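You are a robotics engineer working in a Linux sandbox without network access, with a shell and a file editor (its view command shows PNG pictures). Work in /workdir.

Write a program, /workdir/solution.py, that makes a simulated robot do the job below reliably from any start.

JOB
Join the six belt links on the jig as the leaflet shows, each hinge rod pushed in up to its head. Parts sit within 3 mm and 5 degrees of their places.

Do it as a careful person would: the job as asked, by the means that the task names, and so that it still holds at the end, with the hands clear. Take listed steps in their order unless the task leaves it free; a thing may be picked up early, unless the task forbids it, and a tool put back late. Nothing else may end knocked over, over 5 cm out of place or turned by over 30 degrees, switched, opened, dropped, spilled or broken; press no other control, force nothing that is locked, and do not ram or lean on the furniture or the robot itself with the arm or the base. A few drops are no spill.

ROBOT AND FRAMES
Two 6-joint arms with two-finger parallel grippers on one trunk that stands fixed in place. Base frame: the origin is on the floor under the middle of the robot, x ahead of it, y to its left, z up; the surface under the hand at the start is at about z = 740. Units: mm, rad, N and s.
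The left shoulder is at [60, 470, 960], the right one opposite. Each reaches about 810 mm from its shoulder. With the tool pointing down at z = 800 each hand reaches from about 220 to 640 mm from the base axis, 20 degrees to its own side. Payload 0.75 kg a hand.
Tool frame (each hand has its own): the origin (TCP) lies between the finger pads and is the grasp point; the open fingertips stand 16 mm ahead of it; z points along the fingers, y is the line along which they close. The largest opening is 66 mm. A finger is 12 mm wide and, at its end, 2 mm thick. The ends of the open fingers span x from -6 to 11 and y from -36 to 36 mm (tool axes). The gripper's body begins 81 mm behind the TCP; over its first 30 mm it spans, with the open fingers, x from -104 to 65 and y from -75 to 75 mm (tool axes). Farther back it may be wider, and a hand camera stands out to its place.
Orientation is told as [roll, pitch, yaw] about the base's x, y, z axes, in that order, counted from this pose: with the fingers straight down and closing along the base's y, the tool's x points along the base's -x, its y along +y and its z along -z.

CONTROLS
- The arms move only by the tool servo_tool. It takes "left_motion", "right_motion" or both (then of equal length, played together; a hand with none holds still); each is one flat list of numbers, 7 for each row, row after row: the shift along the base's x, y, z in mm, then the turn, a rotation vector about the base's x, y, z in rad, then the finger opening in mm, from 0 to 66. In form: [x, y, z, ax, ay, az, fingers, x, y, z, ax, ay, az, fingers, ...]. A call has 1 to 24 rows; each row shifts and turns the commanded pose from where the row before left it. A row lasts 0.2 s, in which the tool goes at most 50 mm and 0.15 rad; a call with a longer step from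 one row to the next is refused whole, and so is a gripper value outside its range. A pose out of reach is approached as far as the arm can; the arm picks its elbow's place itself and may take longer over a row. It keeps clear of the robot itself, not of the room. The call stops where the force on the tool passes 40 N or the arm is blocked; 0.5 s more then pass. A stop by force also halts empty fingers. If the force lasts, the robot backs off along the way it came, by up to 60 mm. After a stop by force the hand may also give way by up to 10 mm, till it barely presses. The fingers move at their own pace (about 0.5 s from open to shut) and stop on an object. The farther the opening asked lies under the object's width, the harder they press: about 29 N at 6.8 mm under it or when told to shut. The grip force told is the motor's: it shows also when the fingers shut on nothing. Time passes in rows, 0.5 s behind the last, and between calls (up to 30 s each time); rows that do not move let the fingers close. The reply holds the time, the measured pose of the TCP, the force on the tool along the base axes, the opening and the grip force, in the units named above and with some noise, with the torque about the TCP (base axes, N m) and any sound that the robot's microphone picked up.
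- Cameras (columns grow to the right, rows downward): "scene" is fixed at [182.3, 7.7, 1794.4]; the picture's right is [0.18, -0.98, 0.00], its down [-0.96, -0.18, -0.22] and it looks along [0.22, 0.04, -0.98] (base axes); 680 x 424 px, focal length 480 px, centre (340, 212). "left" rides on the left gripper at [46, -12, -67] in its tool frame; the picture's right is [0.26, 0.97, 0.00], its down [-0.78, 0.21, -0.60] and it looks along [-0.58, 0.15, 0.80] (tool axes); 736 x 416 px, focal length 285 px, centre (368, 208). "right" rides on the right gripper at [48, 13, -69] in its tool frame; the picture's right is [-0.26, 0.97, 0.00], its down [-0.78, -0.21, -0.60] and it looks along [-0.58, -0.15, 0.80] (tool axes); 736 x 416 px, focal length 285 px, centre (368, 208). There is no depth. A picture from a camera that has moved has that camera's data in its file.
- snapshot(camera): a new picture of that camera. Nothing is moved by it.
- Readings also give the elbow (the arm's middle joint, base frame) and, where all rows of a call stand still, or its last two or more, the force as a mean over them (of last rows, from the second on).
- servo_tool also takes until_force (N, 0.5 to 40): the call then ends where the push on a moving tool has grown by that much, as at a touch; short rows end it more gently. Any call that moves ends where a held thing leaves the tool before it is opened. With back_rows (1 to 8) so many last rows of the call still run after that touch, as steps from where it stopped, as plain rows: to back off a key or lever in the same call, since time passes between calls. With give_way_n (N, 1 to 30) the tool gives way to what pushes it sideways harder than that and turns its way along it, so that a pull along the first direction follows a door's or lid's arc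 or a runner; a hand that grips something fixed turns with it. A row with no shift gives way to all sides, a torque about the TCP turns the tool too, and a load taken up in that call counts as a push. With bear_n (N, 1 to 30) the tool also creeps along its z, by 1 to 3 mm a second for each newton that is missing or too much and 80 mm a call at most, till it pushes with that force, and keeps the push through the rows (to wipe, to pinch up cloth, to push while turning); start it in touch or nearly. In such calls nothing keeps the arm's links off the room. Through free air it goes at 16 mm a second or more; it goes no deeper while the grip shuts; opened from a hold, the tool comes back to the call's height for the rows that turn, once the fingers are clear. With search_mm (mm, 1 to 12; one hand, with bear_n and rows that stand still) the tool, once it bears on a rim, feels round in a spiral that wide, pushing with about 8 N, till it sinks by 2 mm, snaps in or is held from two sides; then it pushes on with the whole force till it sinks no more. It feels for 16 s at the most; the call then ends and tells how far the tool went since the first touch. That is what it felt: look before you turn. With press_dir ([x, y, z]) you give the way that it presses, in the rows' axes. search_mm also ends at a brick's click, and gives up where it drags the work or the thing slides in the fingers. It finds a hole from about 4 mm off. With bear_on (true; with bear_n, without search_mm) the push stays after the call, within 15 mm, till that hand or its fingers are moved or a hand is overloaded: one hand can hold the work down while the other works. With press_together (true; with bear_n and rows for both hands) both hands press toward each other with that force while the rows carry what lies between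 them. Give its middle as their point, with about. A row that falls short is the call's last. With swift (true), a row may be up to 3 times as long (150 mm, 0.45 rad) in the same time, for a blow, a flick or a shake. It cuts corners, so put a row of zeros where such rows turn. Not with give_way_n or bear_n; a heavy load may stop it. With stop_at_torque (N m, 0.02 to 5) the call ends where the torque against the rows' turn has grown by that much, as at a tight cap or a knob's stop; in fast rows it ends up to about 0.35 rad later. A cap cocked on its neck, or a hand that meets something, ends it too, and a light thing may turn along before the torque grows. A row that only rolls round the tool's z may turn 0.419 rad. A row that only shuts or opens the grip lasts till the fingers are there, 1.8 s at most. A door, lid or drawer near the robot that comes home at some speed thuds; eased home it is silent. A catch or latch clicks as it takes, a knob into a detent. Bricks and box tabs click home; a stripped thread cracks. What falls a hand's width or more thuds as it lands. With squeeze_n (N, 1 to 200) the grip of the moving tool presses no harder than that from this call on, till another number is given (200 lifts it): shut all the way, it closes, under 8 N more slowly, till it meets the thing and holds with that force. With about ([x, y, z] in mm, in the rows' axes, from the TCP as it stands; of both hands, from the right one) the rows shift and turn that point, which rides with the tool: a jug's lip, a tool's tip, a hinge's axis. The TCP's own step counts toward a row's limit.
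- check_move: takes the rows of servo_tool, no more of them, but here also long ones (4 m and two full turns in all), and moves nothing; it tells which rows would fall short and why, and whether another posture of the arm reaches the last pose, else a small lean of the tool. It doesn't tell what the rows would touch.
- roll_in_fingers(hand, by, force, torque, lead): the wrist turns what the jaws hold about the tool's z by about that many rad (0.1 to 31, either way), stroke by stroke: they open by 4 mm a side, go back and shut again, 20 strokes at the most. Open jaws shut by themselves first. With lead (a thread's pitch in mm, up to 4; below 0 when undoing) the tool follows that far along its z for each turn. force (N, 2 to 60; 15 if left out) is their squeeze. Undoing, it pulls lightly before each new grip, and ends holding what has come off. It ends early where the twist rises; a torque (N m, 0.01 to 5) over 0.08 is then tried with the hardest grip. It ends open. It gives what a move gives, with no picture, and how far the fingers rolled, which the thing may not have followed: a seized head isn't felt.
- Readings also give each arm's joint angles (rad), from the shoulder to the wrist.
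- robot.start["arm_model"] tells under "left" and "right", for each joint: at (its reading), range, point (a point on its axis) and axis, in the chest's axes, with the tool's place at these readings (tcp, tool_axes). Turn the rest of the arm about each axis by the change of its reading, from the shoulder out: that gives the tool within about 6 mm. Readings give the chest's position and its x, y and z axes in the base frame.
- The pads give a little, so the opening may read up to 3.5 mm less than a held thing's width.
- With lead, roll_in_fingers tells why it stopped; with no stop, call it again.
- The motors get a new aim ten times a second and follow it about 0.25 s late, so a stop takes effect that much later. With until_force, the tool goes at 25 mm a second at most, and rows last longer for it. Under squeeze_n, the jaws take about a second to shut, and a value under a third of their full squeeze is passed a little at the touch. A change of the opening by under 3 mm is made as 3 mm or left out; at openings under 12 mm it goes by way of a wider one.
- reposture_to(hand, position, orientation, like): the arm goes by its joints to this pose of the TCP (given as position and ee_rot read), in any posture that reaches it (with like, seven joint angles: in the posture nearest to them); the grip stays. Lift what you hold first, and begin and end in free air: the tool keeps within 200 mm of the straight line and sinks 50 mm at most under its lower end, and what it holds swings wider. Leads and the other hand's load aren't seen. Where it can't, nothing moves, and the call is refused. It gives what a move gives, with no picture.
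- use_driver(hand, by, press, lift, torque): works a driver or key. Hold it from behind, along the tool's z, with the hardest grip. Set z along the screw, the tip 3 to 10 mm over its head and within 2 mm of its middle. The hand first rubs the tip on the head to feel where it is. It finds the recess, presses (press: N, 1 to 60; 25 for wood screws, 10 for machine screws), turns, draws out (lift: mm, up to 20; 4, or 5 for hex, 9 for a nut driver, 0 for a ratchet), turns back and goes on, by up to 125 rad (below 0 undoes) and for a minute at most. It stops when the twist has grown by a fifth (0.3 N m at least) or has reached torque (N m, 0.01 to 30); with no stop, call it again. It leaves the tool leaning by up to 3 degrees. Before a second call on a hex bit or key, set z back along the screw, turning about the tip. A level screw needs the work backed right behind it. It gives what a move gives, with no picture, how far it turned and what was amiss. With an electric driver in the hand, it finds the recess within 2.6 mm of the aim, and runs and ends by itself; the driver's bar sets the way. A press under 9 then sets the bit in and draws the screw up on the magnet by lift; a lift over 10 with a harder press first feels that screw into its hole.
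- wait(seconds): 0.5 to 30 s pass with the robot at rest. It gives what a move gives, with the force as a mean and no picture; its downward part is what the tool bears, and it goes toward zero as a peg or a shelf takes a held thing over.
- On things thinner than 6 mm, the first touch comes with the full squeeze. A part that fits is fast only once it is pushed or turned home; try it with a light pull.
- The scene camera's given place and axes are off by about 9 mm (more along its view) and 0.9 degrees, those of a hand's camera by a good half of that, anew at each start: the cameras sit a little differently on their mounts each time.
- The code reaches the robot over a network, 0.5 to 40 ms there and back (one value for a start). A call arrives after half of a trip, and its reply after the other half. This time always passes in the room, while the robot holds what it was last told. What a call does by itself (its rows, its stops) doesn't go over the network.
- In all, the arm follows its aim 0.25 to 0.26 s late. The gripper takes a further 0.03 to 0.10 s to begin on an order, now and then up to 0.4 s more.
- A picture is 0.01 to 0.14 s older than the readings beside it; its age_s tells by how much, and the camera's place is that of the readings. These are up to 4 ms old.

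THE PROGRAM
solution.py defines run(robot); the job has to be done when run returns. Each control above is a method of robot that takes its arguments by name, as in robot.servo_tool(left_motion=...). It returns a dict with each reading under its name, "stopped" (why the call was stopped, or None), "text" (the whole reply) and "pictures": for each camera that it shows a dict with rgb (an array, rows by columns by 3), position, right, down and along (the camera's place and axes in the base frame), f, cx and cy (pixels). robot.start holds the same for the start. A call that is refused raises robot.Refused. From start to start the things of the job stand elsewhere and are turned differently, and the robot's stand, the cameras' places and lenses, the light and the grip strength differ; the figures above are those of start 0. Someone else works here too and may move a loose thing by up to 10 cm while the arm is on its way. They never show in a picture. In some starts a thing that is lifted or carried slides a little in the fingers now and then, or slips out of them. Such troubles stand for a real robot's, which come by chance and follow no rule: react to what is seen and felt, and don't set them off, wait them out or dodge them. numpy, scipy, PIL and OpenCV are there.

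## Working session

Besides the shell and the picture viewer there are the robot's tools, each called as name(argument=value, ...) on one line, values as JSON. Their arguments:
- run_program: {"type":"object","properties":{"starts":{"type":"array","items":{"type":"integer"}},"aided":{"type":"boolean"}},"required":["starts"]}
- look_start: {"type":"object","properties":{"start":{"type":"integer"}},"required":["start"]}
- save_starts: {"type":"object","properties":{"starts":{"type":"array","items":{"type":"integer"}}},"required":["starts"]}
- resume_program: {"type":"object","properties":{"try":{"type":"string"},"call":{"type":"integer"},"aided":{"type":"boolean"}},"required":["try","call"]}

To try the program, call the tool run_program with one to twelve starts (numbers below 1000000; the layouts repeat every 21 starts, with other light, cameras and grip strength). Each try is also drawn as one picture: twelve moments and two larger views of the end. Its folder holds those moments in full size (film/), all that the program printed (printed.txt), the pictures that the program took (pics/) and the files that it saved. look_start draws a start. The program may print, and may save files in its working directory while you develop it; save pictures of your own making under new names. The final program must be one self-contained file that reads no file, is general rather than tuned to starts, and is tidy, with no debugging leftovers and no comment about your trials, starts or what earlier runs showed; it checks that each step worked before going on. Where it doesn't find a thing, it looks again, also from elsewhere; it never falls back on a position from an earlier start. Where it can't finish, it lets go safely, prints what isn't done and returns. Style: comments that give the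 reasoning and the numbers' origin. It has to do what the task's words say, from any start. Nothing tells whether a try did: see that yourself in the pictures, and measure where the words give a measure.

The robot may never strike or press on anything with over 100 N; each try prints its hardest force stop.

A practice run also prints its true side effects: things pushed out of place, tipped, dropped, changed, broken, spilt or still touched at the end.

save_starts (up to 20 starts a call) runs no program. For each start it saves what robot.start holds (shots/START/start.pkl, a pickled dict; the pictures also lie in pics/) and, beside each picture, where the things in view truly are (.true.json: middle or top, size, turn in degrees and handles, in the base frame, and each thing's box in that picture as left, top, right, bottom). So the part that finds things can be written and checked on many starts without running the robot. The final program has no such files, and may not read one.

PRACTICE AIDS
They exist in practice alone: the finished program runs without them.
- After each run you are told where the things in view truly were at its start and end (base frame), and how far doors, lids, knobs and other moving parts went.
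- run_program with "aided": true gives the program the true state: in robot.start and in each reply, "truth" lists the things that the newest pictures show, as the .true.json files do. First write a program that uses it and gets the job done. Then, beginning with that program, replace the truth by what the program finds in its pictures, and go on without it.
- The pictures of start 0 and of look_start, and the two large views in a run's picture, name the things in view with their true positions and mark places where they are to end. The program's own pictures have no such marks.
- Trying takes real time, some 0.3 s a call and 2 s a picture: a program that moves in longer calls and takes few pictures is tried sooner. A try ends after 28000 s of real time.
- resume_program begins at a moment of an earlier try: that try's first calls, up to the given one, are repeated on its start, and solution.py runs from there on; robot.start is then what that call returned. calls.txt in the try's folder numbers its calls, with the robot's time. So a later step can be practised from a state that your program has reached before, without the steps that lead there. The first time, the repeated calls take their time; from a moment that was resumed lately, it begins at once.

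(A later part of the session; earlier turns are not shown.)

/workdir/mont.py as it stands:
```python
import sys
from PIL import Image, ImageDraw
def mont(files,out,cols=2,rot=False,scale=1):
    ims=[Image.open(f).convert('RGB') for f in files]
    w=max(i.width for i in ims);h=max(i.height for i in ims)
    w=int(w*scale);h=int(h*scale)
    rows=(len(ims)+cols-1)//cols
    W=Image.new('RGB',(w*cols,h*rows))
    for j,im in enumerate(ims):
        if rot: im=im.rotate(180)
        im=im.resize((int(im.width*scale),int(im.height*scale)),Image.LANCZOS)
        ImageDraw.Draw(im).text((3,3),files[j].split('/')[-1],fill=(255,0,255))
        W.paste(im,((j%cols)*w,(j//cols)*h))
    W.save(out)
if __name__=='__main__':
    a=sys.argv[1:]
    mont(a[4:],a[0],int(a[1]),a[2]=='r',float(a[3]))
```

View /workdir/my/a.png

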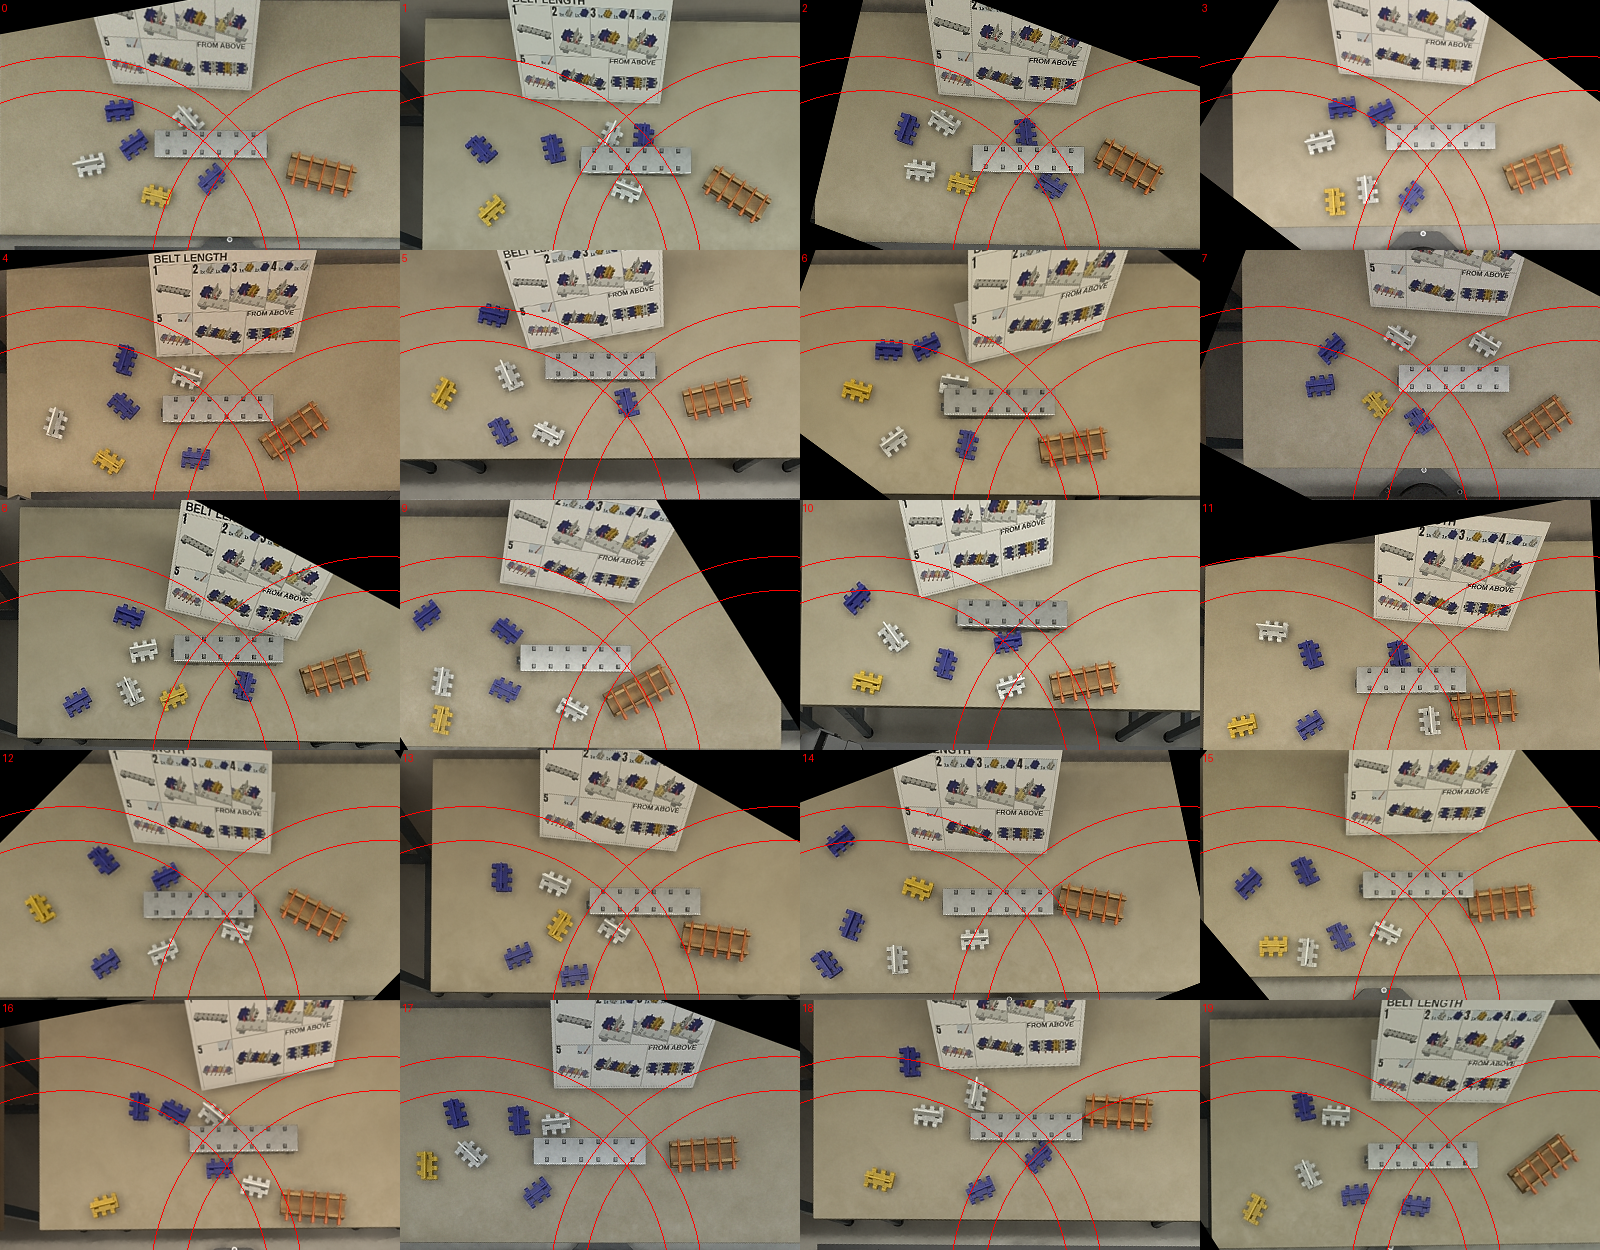

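```bash
cd /workdir; mkdir -p dev; cat > dev/kin.py <<'EOF'
import numpy as np
from scipy.spatial.transform import Rotation as Rot
R0=np.diag([-1.,1,-1])
def rpy(r): return Rot.from_euler('xyz',r).as_matrix()@R0
def Rz(a): c,s=np.cos(a),np.sin(a); return np.array([[c,-s,0],[s,c,0],[0,0,1.]])
def Ry(a): c,s=np.cos(a),np.sin(a); return np.array([[c,0,s],[0,1.,0],[-s,0,c]])
def Rx(a): c,s=np.cos(a),np.sin(a); return np.array([[1.,0,0],[0,c,-s],[0,s,c]])
L1,L2,L3,A1=np.hypot(300,60),300.,199.7,np.arctan2(60,300)
SH={'left':np.array([60,470,960.]),'right':np.array([60,-470,960.])}
def canon(h,q):
    s=-1 if h=='left' else 1
    return np.array([s*q[0],q[1],q[3],s*q[4],q[5],s*q[6]])
def T_(R,p):
    T=np.eye(4);T[:3,:3]=R;T[:3,3]=p;return T
def fk(h,t):
    Ra=Rz(t[0]); e=SH[h]+Ra@Ry(t[1]+A1)@[0,0,L1]; Rf=Ra@Ry(t[1]+t[2]); w=e+Rf@[0,0,L2]
    R=Rf@Rz(t[3])@Ry(t[4])@Rz(t[5])
    return T_(R,w+R@[0,0,L3])
def ik(h,T):
    R=T[:3,:3]; w=T[:3,3]-R[:,2]*L3-SH[h]
    phi=np.arctan2(w[1],w[0]); r=np.hypot(w[0],w[1]); D=np.linalg.norm(w)
    c=(D*D-L1*L1-L2*L2)/(2*L1*L2)
    b=np.arccos(np.clip(c,-1,1))
    a=np.arctan2(r,w[2])-np.arctan2(L2*np.sin(b),L1+L2*np.cos(b))
    q2=a-A1; q4=b+A1
    M=(Rz(phi)@Ry(q2+q4)).T@R
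    return np.array([phi,q2,q4,np.arctan2(M[1,2],M[0,2]),np.arccos(np.clip(M[2,2],-1,1)),np.arctan2(M[2,1],-M[2,0])])
def read(r,h): return T_(rpy(r[h+'_ee_rot']),r[h+'_position'])
def cam(p): return T_(np.array([p['right'],p['down'],p['along']]).T,p['position'])
def err(A,B): return np.r_[A[:3,3]-B[:3,3],Rot.from_matrix(A[:3,:3]@B[:3,:3].T).as_rotvec()]
EOF
cat > /tmp/a.py <<'EOF'
import sys; sys.path.insert(0,'dev')
from kin import *
import pickle,glob
np.set_printoptions(precision=3,suppress=True,linewidth=200)
for i in range(0,20,3):
    L=pickle.load(open(glob.glob(f'runs/00[56]_start{i}/log.pkl')[0],'rb'))
    for h in ('left','right'):
        Tc=np.linalg.inv(read(L[1],h))@cam(L[1]['pictures'][h])
        print(i,h,'cam',Tc[:3,3],Tc[:3,2],Tc[:3,0], L[1]['pictures'][h]['f'],L[1]['pictures'][h]['cx'])
        for r in L[1:]:
            q=canon(h,r[h+'_joint angles']); T=read(r,h)
            qc=ik(h,T_(r['cmd'][h][1],r['cmd'][h][0]))
            print('   fk-read',err(fk(h,q),T)[:3].round(1),'q-qc',(q-qc)*1000//1, r[h+'_wrist_force'],r[h+'_width'])
EOF
python3 /tmp/a.py
```

```text
0 left cam [ 45.748 -12.62  -66.853] [-0.577  0.153  0.802] [0.256 0.967 0.   ] 285.2 368.0
   fk-read [ 0.3  0.  -0.1] q-qc [  2.  -8.  -6. -12.  13.   2.] [-1.5, -0.1, 2.4] 66.0
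   fk-read [-0.   0.5  0. ] q-qc [  5. -20.  12. -16.  14.  11.] [-1.5, -4.0, -2.0] 66.0
   fk-read [ 0.4 -0.3  0.2] q-qc [  3. -15.  12. -14.   4.   2.] [-4.8, -1.1, -2.4] 20.4
0 right cam [ 47.943  11.815 -69.363] [-0.578 -0.152  0.802] [-0.256  0.967 -0.   ] 285.2 368.0
   fk-read [ 0.4 -0.3 -0.2] q-qc [ 0.  7. -7.  9.  6. -5.] [5.2, 0.6, 0.8] 66.0
   fk-read [ 0.2 -0.2 -0.3] q-qc [ -6. -18.   7.  16.  18. -15.] [-2.1, 3.7, -1.5] 66.0
   fk-read [ 0.1 -0.2 -0.1] q-qc [ 0. -7.  0. 12.  9. -2.] [-4.5, 0.3, -1.9] 20.4
3 left cam [ 48.222 -12.826 -69.894] [-0.577  0.153  0.802] [ 0.256  0.967 -0.   ] 285.2 368.0
   fk-read [ 0.1 -0.1  0.2] q-qc [  5.   4.   0. -16.  13.   7.] [-1.7, -0.3, -3.1] 66.0
   fk-read [0.2 0.4 0.1] q-qc [  6. -24.   0. -17.  26.  18.] [-2.1, -4.3, -1.6] 66.0
   fk-read [ 0.4 -0.1  0.2] q-qc [ 10.  -7.  -4. -19.  13.  10.] [-4.9, 0.4, -1.8] 20.5
3 right cam [ 48.204  12.554 -69.57 ] [-0.578 -0.152  0.802] [-0.255  0.967 -0.   ] 285.2 368.0
   fk-read [ 0.6 -0.2  0.2] q-qc [ -2.  14. -14.   5.  13.  -2.] [6.2, -0.2, 0.6] 66.0
   fk-read [ 0.4  0.1 -0.1] q-qc [ -2. -18.  12.   9.   4.  -8.] [-1.4, 4.4, -0.7] 66.0
   fk-read [0.6 0.4 0.1] q-qc [  0. -10.  -2.   7.   6.   0.] [-3.9, -0.3, -2.6] 20.1
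6 left cam [ 48.185 -11.836 -69.7  ] [-0.578  0.153  0.801] [0.256 0.967 0.001] 285.2 368.0
   fk-read [0.5 0.  0.4] q-qc [ 2. -5.  1. -9.  4.  2.] [-5.3, -0.5, -2.7] 66.1
   fk-read [0.4 0.5 0.2] q-qc [ -4. -10.   7. -10.   9.   6.] [-1.4, -2.9, -1.9] 66.1
   fk-read [0.3 0.1 0.3] q-qc [  5.  -5.   1. -10.   4.   2.] [-5.1, -0.2, -2.9] 20.3
6 right cam [ 44.517  12.51  -64.813] [-0.578 -0.152  0.802] [-0.255  0.967 -0.   ] 285.2 368.0
   fk-read [ 0.3 -0.6 -0. ] q-qc [-2.  2. -4. 12. 13. -7.] [-3.9, -0.4, -3.1] 66.1
   fk-read [ 0.  -0.8  0.3] q-qc [ -2. -20.   2.  17.  23. -10.] [-1.1, 4.5, -2.0] 66.1
   fk-read [ 0.5 -0.1  0.4] q-qc [-12.  -8.  -4.  21.  18. -16.] [-4.7, -0.3, -1.7] 20.0
9 left cam [ 47.188 -12.839 -69.546] [-0.577  0.153  0.802] [ 0.255  0.967 -0.   ] 285.2 368.0
   fk-read [ 0.1 -0.3  0. ] q-qc [-5. -8. 10. -2.  4. -3.] [-5.1, -0.1, -0.6] 66.0
   fk-read [0.1 0.6 0.1] q-qc [  8. -13.  19. -10.  -2.  13.] [-0.3, -4.6, -1.3] 66.0
   fk-read [0.1 0.1 0.1] q-qc [ -0.  -3.  12.  -7. -10.  -5.] [-5.7, -0.1, -2.7] 19.8
9 right cam [ 47.207  12.44  -69.497] [-0.577 -0.153  0.803] [-0.256  0.967 -0.   ] 285.2 368.0
   fk-read [ 0.5 -0.1  0.1] q-qc [ -2. -15.  -6.  14.  25.  -2.] [-1.8, 0.1, 0.3] 66.0
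   fk-read [ 0.2 -0.4  0.2] q-qc [-23.   6. -21.  21.  26. -33.] [-1.0, 5.2, -1.4] 66.0
   fk-read [ 0.5 -0.3 -0. ] q-qc [-23. -19.  10.  19.  13. -19.] [-5.6, 0.2, -2.6] 19.8
12 left cam [ 48.05  -11.981 -69.682] [-0.578  0.153  0.802] [0.257 0.966 0.001] 285.2 368.0
   fk-read [ 0.5  0.3 -0.4] q-qc [  3.  -1.   0. -17.  11.   9.] [0.9, 0.2, -0.3] 65.9
   fk-read [ 0.5  0.3 -0.1] q-qc [ 13. -15.   9. -19.   9.  21.] [-1.0, -3.4, -0.5] 65.9
   fk-read [ 0.8 -0.1 -0.2] q-qc [  5.  -5.   0. -17.   7.   7.] [-4.8, 1.0, -1.9] 20.2
12 right cam [ 48.329  13.031 -69.391] [-0.576 -0.152  0.803] [-0.255  0.967 -0.001] 285.2 368.0
   fk-read [0.  0.  0.1] q-qc [ -3. -12.  -2.  12.   9.  -9.] [-0.4, 0.9, 1.1] 65.9
   fk-read [ 0.4 -0.2  0.3] q-qc [ -2. -15.   5.  16.  14. -14.] [-0.9, 4.0, -0.7] 65.9
   fk-read [0.7 0.4 0.1] q-qc [-14.  -7.  -4.  16.  13. -14.] [-5.0, -0.3, -2.9] 20.2
15 left cam [ 47.143 -13.289 -69.848] [-0.577  0.152  0.802] [0.256 0.967 0.001] 285.2 368.0
   fk-read [-0.  -0.3  0.1] q-qc [-5.  9. -7. -7. 11. -2.] [3.6, 0.0, -0.4] 66.0
   fk-read [ 0.3  0.1 -0.5] q-qc [  6. -13.  -3. -12.  18.  13.] [-2.0, -4.0, -2.4] 66.0
   fk-read [ 0.2  0.3 -0.4] q-qc [ 9. -8.  3. -9.  7.  3.] [-4.4, -0.2, -2.3] 20.6
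15 right cam [ 47.057  12.243 -69.568] [-0.577 -0.153  0.802] [-0.255  0.967  0.   ] 285.2 368.0
   fk-read [0.3 0.1 0.1] q-qc [-10.  -3.  -2.  14.  16.  -9.] [-5.7, -1.0, -1.7] 66.0
   fk-read [-0.  -0.5  0.2] q-qc [-11.  -1.  -3.  17.  12. -14.] [-2.0, 2.6, -1.2] 66.0
   fk-read [ 0.2  0.2 -0.1] q-qc [-12.  -3.  -6.  16.  18. -12.] [-3.9, -0.5, -0.8] 19.7
18 left cam [ 47.382 -12.084 -69.833] [-0.577  0.152  0.803] [ 0.254  0.967 -0.   ] 285.2 368.0
   fk-read [ 0.4 -0.  -0.2] q-qc [  3.  -1. -18. -14.  18.   5.] [0.3, -0.6, 1.8] 66.1
   fk-read [0.2 0.6 0.2] q-qc [  3.  -6. -10. -19.  19.   7.] [-0.9, -5.1, -1.2] 66.1
   fk-read [ 0.3 -0.6 -0.1] q-qc [ 19. -10.   5. -21.   7.  21.] [-5.1, -0.1, -2.7] 20.6
18 right cam [ 47.51   13.184 -69.517] [-0.576 -0.154  0.803] [-0.257  0.966  0.   ] 285.2 368.0
   fk-read [0.4 0.4 0.5] q-qc [-10. -14.  -2.  14.  13. -10.] [-0.5, -0.1, 1.4] 66.1
   fk-read [ 0.4 -0.2 -0.2] q-qc [-14.  -6.  -5.  16.  16. -15.] [-0.8, 4.5, -1.7] 66.1
   fk-read [ 0.1  0.6 -0.1] q-qc [-10.   4.  -4.  16.   4. -10.] [-4.0, 0.7, -2.6] 19.7
```

```bash
cd /workdir; cat > dev/exp_base.py <<'EOF'
import pickle
class X:
    def __init__(s,robot):
        s.robot=robot; s.log=[robot.start]; s.r=robot.start
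        s.cmd={h:T_(R0,robot.start[h+'_position']) for h in SH}
    def path(s,h,Ts,w=66,snap=(),tag='',**kw):
        rows=[]
        for T in Ts:
            e=err(T,s.cmd[h]); n=int(max(np.linalg.norm(e[:3])/45,np.linalg.norm(e[3:])/0.14))+1
            rows+=[[*(e/n),w]]*n; s.cmd[h]=T
        while rows:
            r=s.robot.servo_tool(**{h+'_motion':[float(x) for x in np.ravel(rows[:24])]},**kw); rows=rows[24:]
            if r['stopped'] or 'reach' in r['text']: print(tag,r['text'])
        if snap:
            r=s.robot.wait(seconds=0.5)
        for c in snap:
            q=s.robot.snapshot(camera=c); r['pictures'].update(q['pictures']); r['truth']=q.get('truth')
        r['cmd']=dict(s.cmd); r['tag']=tag; s.r=r; s.log.append(r)
        return r
    def go(s,h,p,e,**kw): return s.path(h,[T_(rpy(e),p)],**kw)
    def save(s): pickle.dump(s.log,open('log.pkl','wb'))
EOF
cat > dev/exp1.py <<'EOF'
def run(robot):
    x=X(robot); L='left'; R='right'
    x.go(R,[330,-330,1000],[0,0,0])
    x.go(L,[450,100,860],[0,-0.5,0],snap=[L],tag='base')
    q0=ik(L,x.cmd[L])
    for j in range(6):
        amp=[0.03,0.03,0.03,0.04,0.04,0.06][j]
        seq=list(range(1,9))+list(range(7,-9,-1))+list(range(-7,1))
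        for k,a in enumerate(seq):
            q=q0.copy(); q[j]+=amp*a/8
            x.path(L,[fk(L,q)],tag=f'h{j}',snap=[L] if k in (7,11,15,23,27,31) else ())
    # geometry
    x.go(L,[420,180,830],[0,-0.8,0],snap=[L],tag='g')
    x.go(L,[430,200,805],[0,-0.8,0],snap=[L],tag='g')
    x.go(L,[460,250,830],[0,-0.6,-0.9],snap=[L],tag='g')
    x.go(L,[430,200,860],[0,-0.5,0],tag='g')
    x.go(L,[370,400,860],[0,-0.5,0.8],tag='g')
    x.go(L,[418,445,820],[0,-0.7,1.76],snap=[L],tag='g')
    x.go(L,[340,300,860],[0,-0.5,-0.8],tag='g')
    x.go(L,[340,250,800],[0,-0.7,-1.8],snap=[L],tag='g')
    x.go(L,[345,270,780],[0,-0.7,-1.8],snap=[L],tag='g')
    x.go(L,[345,270,900],[0,-0.7,-1.8],tag='g')
    # the other gripper
    x.go(L,[330,110,1000],[0,-0.9,-1.57],tag='o')
    x.go(R,[330,-120,960],[0,0,0],snap=[L,'scene'],tag='o')
    x.go(R,[330,-120,960],[0,0,1.57],snap=[L],tag='o')
    x.go(R,[330,-120,960],[0,0,1.57],w=0,snap=[L,R],tag='o')
    x.go(R,[330,-120,960],[0,0,-1.57],w=0,snap=[L],tag='o')
    x.go(R,[330,-120,960],[0,0,0],w=0,snap=[L],tag='o')
    x.go(R,[330,-120,900],[0,0,0],w=10,snap=[L,R],tag='o')
    x.go(R,[420,-200,820],[0,-0.6,-1.8],snap=[R],tag='r')
    x.go(R,[400,-200,810],[0,-0.3,-1.8],snap=[R],tag='r')
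    x.go(R,[400,-200,900],[0,-0.3,-1.8],tag='r')
    x.save()
EOF
cat dev/kin.py dev/exp_base.py dev/exp1.py > solution.py
```

```text
(no output)
```

run_program(starts=[0], aided=true)

```text
start 0: the program ran to its end; ended at 231 s after 319 calls; force stops 0; side effects: none; picture: runs/007_start0/film.png
truly, at the start (base frame, mm): blue belt link middle [590.0, 338.0, 754.0], turned -174.0 degrees; white flight link middle [424.0, 423.0, 765.0], turned 11.0 degrees; blue belt link middle [384.0, 58.0, 754.0], turned -138.0 degrees; yellow marker link middle [331.0, 224.0, 754.0], turned -14.0 degrees; white flight link middle [559.0, 129.0, 765.0], turned -48.0 degrees; blue belt link middle [486.0, 294.0, 754.0], turned -145.0 degrees; hinge rod middle [415.0, -193.0, 769.0], turned -103.0 degrees; hinge rod middle [406.0, -232.0, 769.0], turned -103.0 degrees; hinge rod middle [396.0, -271.0, 769.0], turned -103.0 degrees; hinge rod middle [387.0, -310.0, 769.0], turned -103.0 degrees; hinge rod middle [378.0, -349.0, 769.0], turned -103.0 degrees; notched rod rest middle [406.0, -273.0, 755.0], turned -103.0 degrees
truly, at the end (base frame, mm): blue belt link middle [590.0, 338.0, 754.0], turned -174.0 degrees; white flight link middle [477.0, 454.0, 765.0], turned 9.0 degrees; blue belt link middle [384.0, 58.0, 754.0], turned -138.0 degrees; yellow marker link middle [331.0, 224.0, 754.0], turned -14.0 degrees; white flight link middle [559.0, 129.0, 765.0], turned -48.0 degrees; blue belt link middle [417.0, 318.0, 754.0], turned -146.0 degrees; hinge rod middle [415.0, -193.0, 769.0], turned -103.0 degrees; hinge rod middle [406.0, -232.0, 769.0], turned -103.0 degrees; hinge rod middle [396.0, -271.0, 769.0], turned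 -103.0 degrees; hinge rod middle [387.0, -310.0, 769.0], turned -103.0 degrees; hinge rod middle [378.0, -349.0, 769.0], turned -103.0 degrees; notched rod rest middle [406.0, -273.0, 755.0], turned -103.0 degrees; leaflet middle [759.0, 146.0, 873.0], turned -93.0 degrees
.286, 0.173, 0.0, 2.632, -3.074, 0.353, 2.911]
left_elbow: [166.0, 439.1, 1245.0]
left hand out of reach, approached as far as the arm can: row 1 (row 1: joint 4 at its end (1 is at the shoulder); short by 8.0 mm and 0.122 rad)
right_position: [328.5, -330.4, 1002.1]
right_ee_rot: [-0.005, 0.011, 0.004]
right_wrist_force: [0.3, 0.2, 0.1]
right_wrist_torque: [-0.02, 0.05, -0.02]
right_width: 66.0
right_grasp_force: 0.1
right_joint angles: [0.48, -0.157, 0.0, 1.943, 0.0, 1.368, 0.476]
right_elbow: [70.2, -465.1, 1266.2]
left joints allow a turn about the tool's z of: [5.934, 0.0]
chest position: [0.1, 0.0, 960.1]
chest axes: [[1.0, 0.0, 0.0], [0.0, 1.0, 0.0], [0.0, 0.0, 1.0]]
g t: 198.4
left_position: [386.7, 383.1, 806.7]
left_ee_rot: [0.175, -0.684, -0.505]
left_wrist_force: [0.1, 0.6, 2.9]
left_wrist_torque: [0.03, 0.18, -0.02]
left_width: 66.0
left_grasp_force: 0.0
left_joint angles: [0.278, 0.185, 0.0, 2.632, -3.061, 0.379, 2.892]
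left_elbow: [170.0, 439.1, 1244.1]
left hand out of reach, approached as far as the arm can: row 1 (row 1: joint 4 at its end (1 is at the shoulder); short by 21.0 mm and 0.017 rad)
right_position: [328.5, -330.4, 1002.1]
right_ee_rot: [-0.005, 0.011, 0.004]
right_wrist_force: [-0.3, 0.4, 0.5]
right_wrist_torque: [0.01, -0.01, -0.02]
right_width: 66.0
right_grasp_force: 0.0
right_joint angles: [0.48, -0.157, 0.0, 1.943, 0.0, 1.368, 0.476]
right_elbow: [70.2, -465.1, 1266.2]
left joints allow a turn about the tool's z of: [5.934, -0.175]
chest position: [0.1, 0.0, 960.1]
chest axes: [[1.0, 0.0, 0.0], [0.0, 1.0, 0.0], [0.0, 0.0, 1.0]]
g t: 200.7
left_position: [380.2, 384.5, 870.1]
left_ee_rot: [0.174, -0.667, -0.511]
left_wrist_force: [-0.4, -3.1, -3.6]
left_wrist_torque: [0.03, -0.1, 0.05]
left_width: 66.0
left_grasp_force: 0.1
left_joint angles: [0.279, -0.113, 0.0, 2.613, -2.522, 0.051, 2.339]
left_elbow: [84.0, 463.0, 1265.1]
left hand out of reach, approached as far as the arm can: row 2 (row 2: the arm can't take that pose from this posture; short by 6.0 mm and 0.0 rad)
right_position: [328.5, -330.4, 1002.1]
right_ee_rot: [-0.005, 0.011, 0.004]
right_wrist_force: [0.3, -0.2, 0.2]
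right_wrist_torque: [-0.01, -0.03, -0.03]
right_width: 66.0
right_grasp_force: 0.1
right_joint angles: [0.48, -0.157, 0.0, 1.943, 0.0, 1.368, 0.476]
right_elbow: [70.2, -465.1, 1266.2]
left joints allow a turn about the tool's z of: [5.585, -1.222]
chest position: [0.1, 0.0, 960.1]
chest axes: [[1.0, 0.0, 0.0], [0.0, 1.0, 0.0], [0.0, 0.0, 1.0]]
```

```bash
cd /workdir; cat > /tmp/a.py <<'EOF'
import sys; sys.path.insert(0,'dev')
from kin import *
import pickle,glob
np.set_printoptions(precision=1,suppress=True,linewidth=250)
L=pickle.load(open('runs/007_start0/log.pkl','rb'))
for j in range(6):
    R=[r for r in L[1:] if r['tag']==f'h{j}']
    qc=np.array([ik('left',r['cmd']['left']) for r in R]); q=np.array([canon('left',r['left_joint angles']) for r in R])
    q0=qc[-1]
    print(j,'cmd ',((qc-q0)[:,j]*1000).round().astype(int))
    print(j,'meas',((q-q0)[:,j]*1000).round().astype(int))
    print('   others range',np.ptp(q,axis=0)*1000, q0)
for r in L[1:]:
    if r['tag'] in 'gor': print(r['t'],r['tag'],r['left_position'],r['left_ee_rot'],[t['centre'][:2] for t in r.get('truth',[]) if 'link' in t['name']][:6],list(r['pictures']))
EOF
python3 /tmp/a.py; F=($(ls runs/007_start0/pics/*.png | grep -v 000_)); echo ${#F[@]}; python3 mont.py my/a.png 2 r 1 ${F[@]:37:6};  python3 mont.py my/b.png 2 r 1 ${F[@]:43:10}
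```

```text
0 cmd  [  4   7  11  15  19  22  26  30  26  22  19  15  11   7   4   0  -4  -7 -11 -15 -19 -22 -26 -30 -26 -22 -19 -15 -11  -7  -4   0]
0 meas [ -2   5   9  11  16  21  25  30  30  26  21  18  14  12   9   5   2  -5  -7 -10 -12 -17 -21 -26 -26 -26 -21 -19 -14 -10  -5  -5]
   others range [56.  0.  7.  9. 11. 16.] [-0.9  0.6  1.5  0.5  0.8 -1.2]
1 cmd  [  4   8  11  15  19  22  26  30  26  22  19  15  11   8   4   0  -4  -7 -11 -15 -19 -23 -26 -30 -26 -23 -19 -15 -11  -7  -4   0]
1 meas [ 2  2  2  6 13 16 20 23 23 23 23 23 23 23 23 22 20 16 15  8  2  2 -3 -4 -6 -6 -6 -6 -6 -6 -6 -6]
   others range [ 3. 29.  2.  8.  7. 12.] [-0.9  0.6  1.5  0.5  0.8 -1.2]
2 cmd  [  4   8  11  15  19  22  26  30  26  22  19  15  11   8   4   0  -4  -7 -11 -15 -19 -22 -26 -30 -26 -22 -19 -15 -11  -7  -4   0]
2 meas [  3   7   8  12  15  21  24  33  33  33  21  21  19  14   7   7   3   3  -4  -7  -7  -9 -18 -21 -21 -21 -20 -16 -14  -9  -2   7]
   others range [ 2.  7. 54. 10. 14. 13.] [-0.9  0.6  1.5  0.5  0.8 -1.2]
3 cmd  [  5  10  15  20  25  30  35  40  35  30  25  20  15  10   5   0  -5 -10 -15 -20 -25 -30 -35 -40 -35 -30 -25 -20 -15 -10  -5   0]
3 meas [ -3   2   2   4   6  21  21  27  28  27  25  11  11  11  -3  -5  -5 -20 -26 -27 -27 -43 -43 -47 -47 -43 -40 -36 -36 -20 -20 -15]
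   others range [ 0.  0.  6. 75.  8. 14.] [-0.9  0.6  1.5  0.5  0.8 -1.2]
4 cmd  [  5  10  15  20  25  30  35  40  35  30  25  20  15  10   5   0  -5 -10 -15 -20 -25 -30 -35 -40 -35 -30 -25 -20 -15 -10  -5   0]
4 meas [ 20  20  25  29  29  34  42  51  51  48  46  39  39  22  22  16  16   9   8 -12 -12 -17 -22 -22 -22 -22 -15 -15  -8  -8  -1  13]
   others range [ 0.  0.  5.  8. 73. 14.] [-0.9  0.6  1.5  0.5  0.8 -1.2]
5 cmd  [  7  15  22  30  38  45  52  60  52  45  38  30  22  15   7   0  -8 -15 -22 -30 -38 -45 -52 -60 -52 -45 -38 -30 -22 -15  -8   0]
5 meas [ 26  30  30  39  49  51  61  72  72  67  53  46  46  39  35  23   6   6   2  -1 -26 -24 -29 -31 -33 -33 -29 -19 -19   0   2  11]
   others range [  0.   0.   4.  10.   4. 105.] [-0.9  0.6  1.5  0.5  0.8 -1.2]
1.1  [327.6, 132.9, 1053.3] [0.012, 0.009, -0.004] [[590.0, 338.0], [424.0, 423.0], [384.0, 58.0], [331.0, 224.0], [559.0, 129.0], [486.0, 294.0]] []
182.8 g [417.1, 182.7, 825.6] [0.028, -0.782, -0.024] [[590.0, 338.0], [424.0, 423.0], [384.0, 58.0], [331.0, 224.0], [559.0, 129.0], [486.0, 294.0]] ['left']
184.6 g [427.0, 199.1, 810.6] [0.002, -0.8, -0.005] [[590.0, 338.0], [424.0, 423.0], [384.0, 58.0], [331.0, 224.0], [559.0, 129.0], [486.0, 294.0]] ['left']
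187.2 g [443.9, 231.3, 815.7] [0.036, -0.653, -0.571] [[590.0, 338.0], [424.0, 423.0], [384.0, 58.0], [331.0, 224.0], [559.0, 129.0], [417.0, 318.0]] ['left']
187.9 g [443.9, 231.2, 816.1] [0.03, -0.653, -0.557] [[590.0, 338.0], [424.0, 423.0], [384.0, 58.0], [331.0, 224.0], [559.0, 129.0], [417.0, 318.0]] []
189.7 g [384.7, 427.6, 824.0] [0.033, -0.661, 0.234] [[590.0, 338.0], [424.0, 423.0], [384.0, 58.0], [331.0, 224.0], [559.0, 129.0], [417.0, 318.0]] []
192.6 g [432.7, 474.1, 786.4] [0.206, -0.836, 1.077] [[590.0, 338.0], [476.0, 454.0], [384.0, 58.0], [331.0, 224.0], [559.0, 129.0], [417.0, 318.0]] ['left']
195.9 g [384.8, 380.4, 808.2] [0.16, -0.677, -0.494] [[590.0, 338.0], [477.0, 454.0], [384.0, 58.0], [331.0, 224.0], [559.0, 129.0], [417.0, 318.0]] []
197.7 g [383.9, 379.7, 808.1] [0.157, -0.674, -0.495] [[590.0, 338.0], [477.0, 454.0], [384.0, 58.0], [331.0, 224.0], [559.0, 129.0], [417.0, 318.0]] ['left']
199.4 g [386.8, 383.2, 806.7] [0.175, -0.684, -0.503] [[590.0, 338.0], [477.0, 454.0], [384.0, 58.0], [331.0, 224.0], [559.0, 129.0], [417.0, 318.0]] ['left']
200.7 g [380.2, 384.5, 870.1] [0.174, -0.667, -0.511] [[590.0, 338.0], [477.0, 454.0], [384.0, 58.0], [331.0, 224.0], [559.0, 129.0], [417.0, 318.0]] []
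202.9 o [368.5, 226.1, 974.4] [-0.066, -0.715, -0.12] [[590.0, 338.0], [477.0, 454.0], [384.0, 58.0], [331.0, 224.0], [559.0, 129.0], [417.0, 318.0]] []
205.5 o [369.1, 225.5, 975.1] [-0.066, -0.716, -0.117] [[590.0, 338.0], [477.0, 454.0], [384.0, 58.0], [331.0, 224.0], [559.0, 129.0], [417.0, 318.0]] ['left', 'scene']
209.5 o [369.2, 225.3, 975.9] [-0.068, -0.717, -0.117] [[590.0, 338.0], [477.0, 454.0], [384.0, 58.0], [331.0, 224.0], [559.0, 129.0], [417.0, 318.0]] ['left']
211.6 o [369.3, 225.1, 976.1] [-0.068, -0.717, -0.115] [[590.0, 338.0], [477.0, 454.0], [384.0, 58.0], [331.0, 224.0], [559.0, 129.0], [417.0, 318.0]] ['left', 'right']
217.8 o [369.9, 224.6, 976.3] [-0.068, -0.717, -0.115] [[590.0, 338.0], [477.0, 454.0], [384.0, 58.0], [331.0, 224.0], [559.0, 129.0], [417.0, 318.0]] ['left']
221.8 o [370.0, 224.4, 976.4] [-0.068, -0.717, -0.115] [[590.0, 338.0], [477.0, 454.0], [384.0, 58.0], [331.0, 224.0], [559.0, 129.0], [417.0, 318.0]] ['left']
223.7 o [370.0, 224.4, 976.4] [-0.068, -0.717, -0.115] [[590.0, 338.0], [477.0, 454.0], [384.0, 58.0], [331.0, 224.0], [559.0, 129.0], [417.0, 318.0]] ['left', 'right']
228.1 r [370.0, 224.3, 976.4] [-0.068, -0.717, -0.115] [[590.0, 338.0], [477.0, 454.0], [384.0, 58.0], [331.0, 224.0], [559.0, 129.0], [417.0, 318.0]] ['right']
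230.3 r [370.0, 224.2, 976.4] [-0.068, -0.717, -0.115] [[590.0, 338.0], [477.0, 454.0], [384.0, 58.0], [331.0, 224.0], [559.0, 129.0], [417.0, 318.0]] ['right']
231.4 r [370.0, 224.2, 976.4] [-0.068, -0.717, -0.115] [[590.0, 338.0], [477.0, 454.0], [384.0, 58.0], [331.0, 224.0], [559.0, 129.0], [417.0, 318.0]] []
54
```

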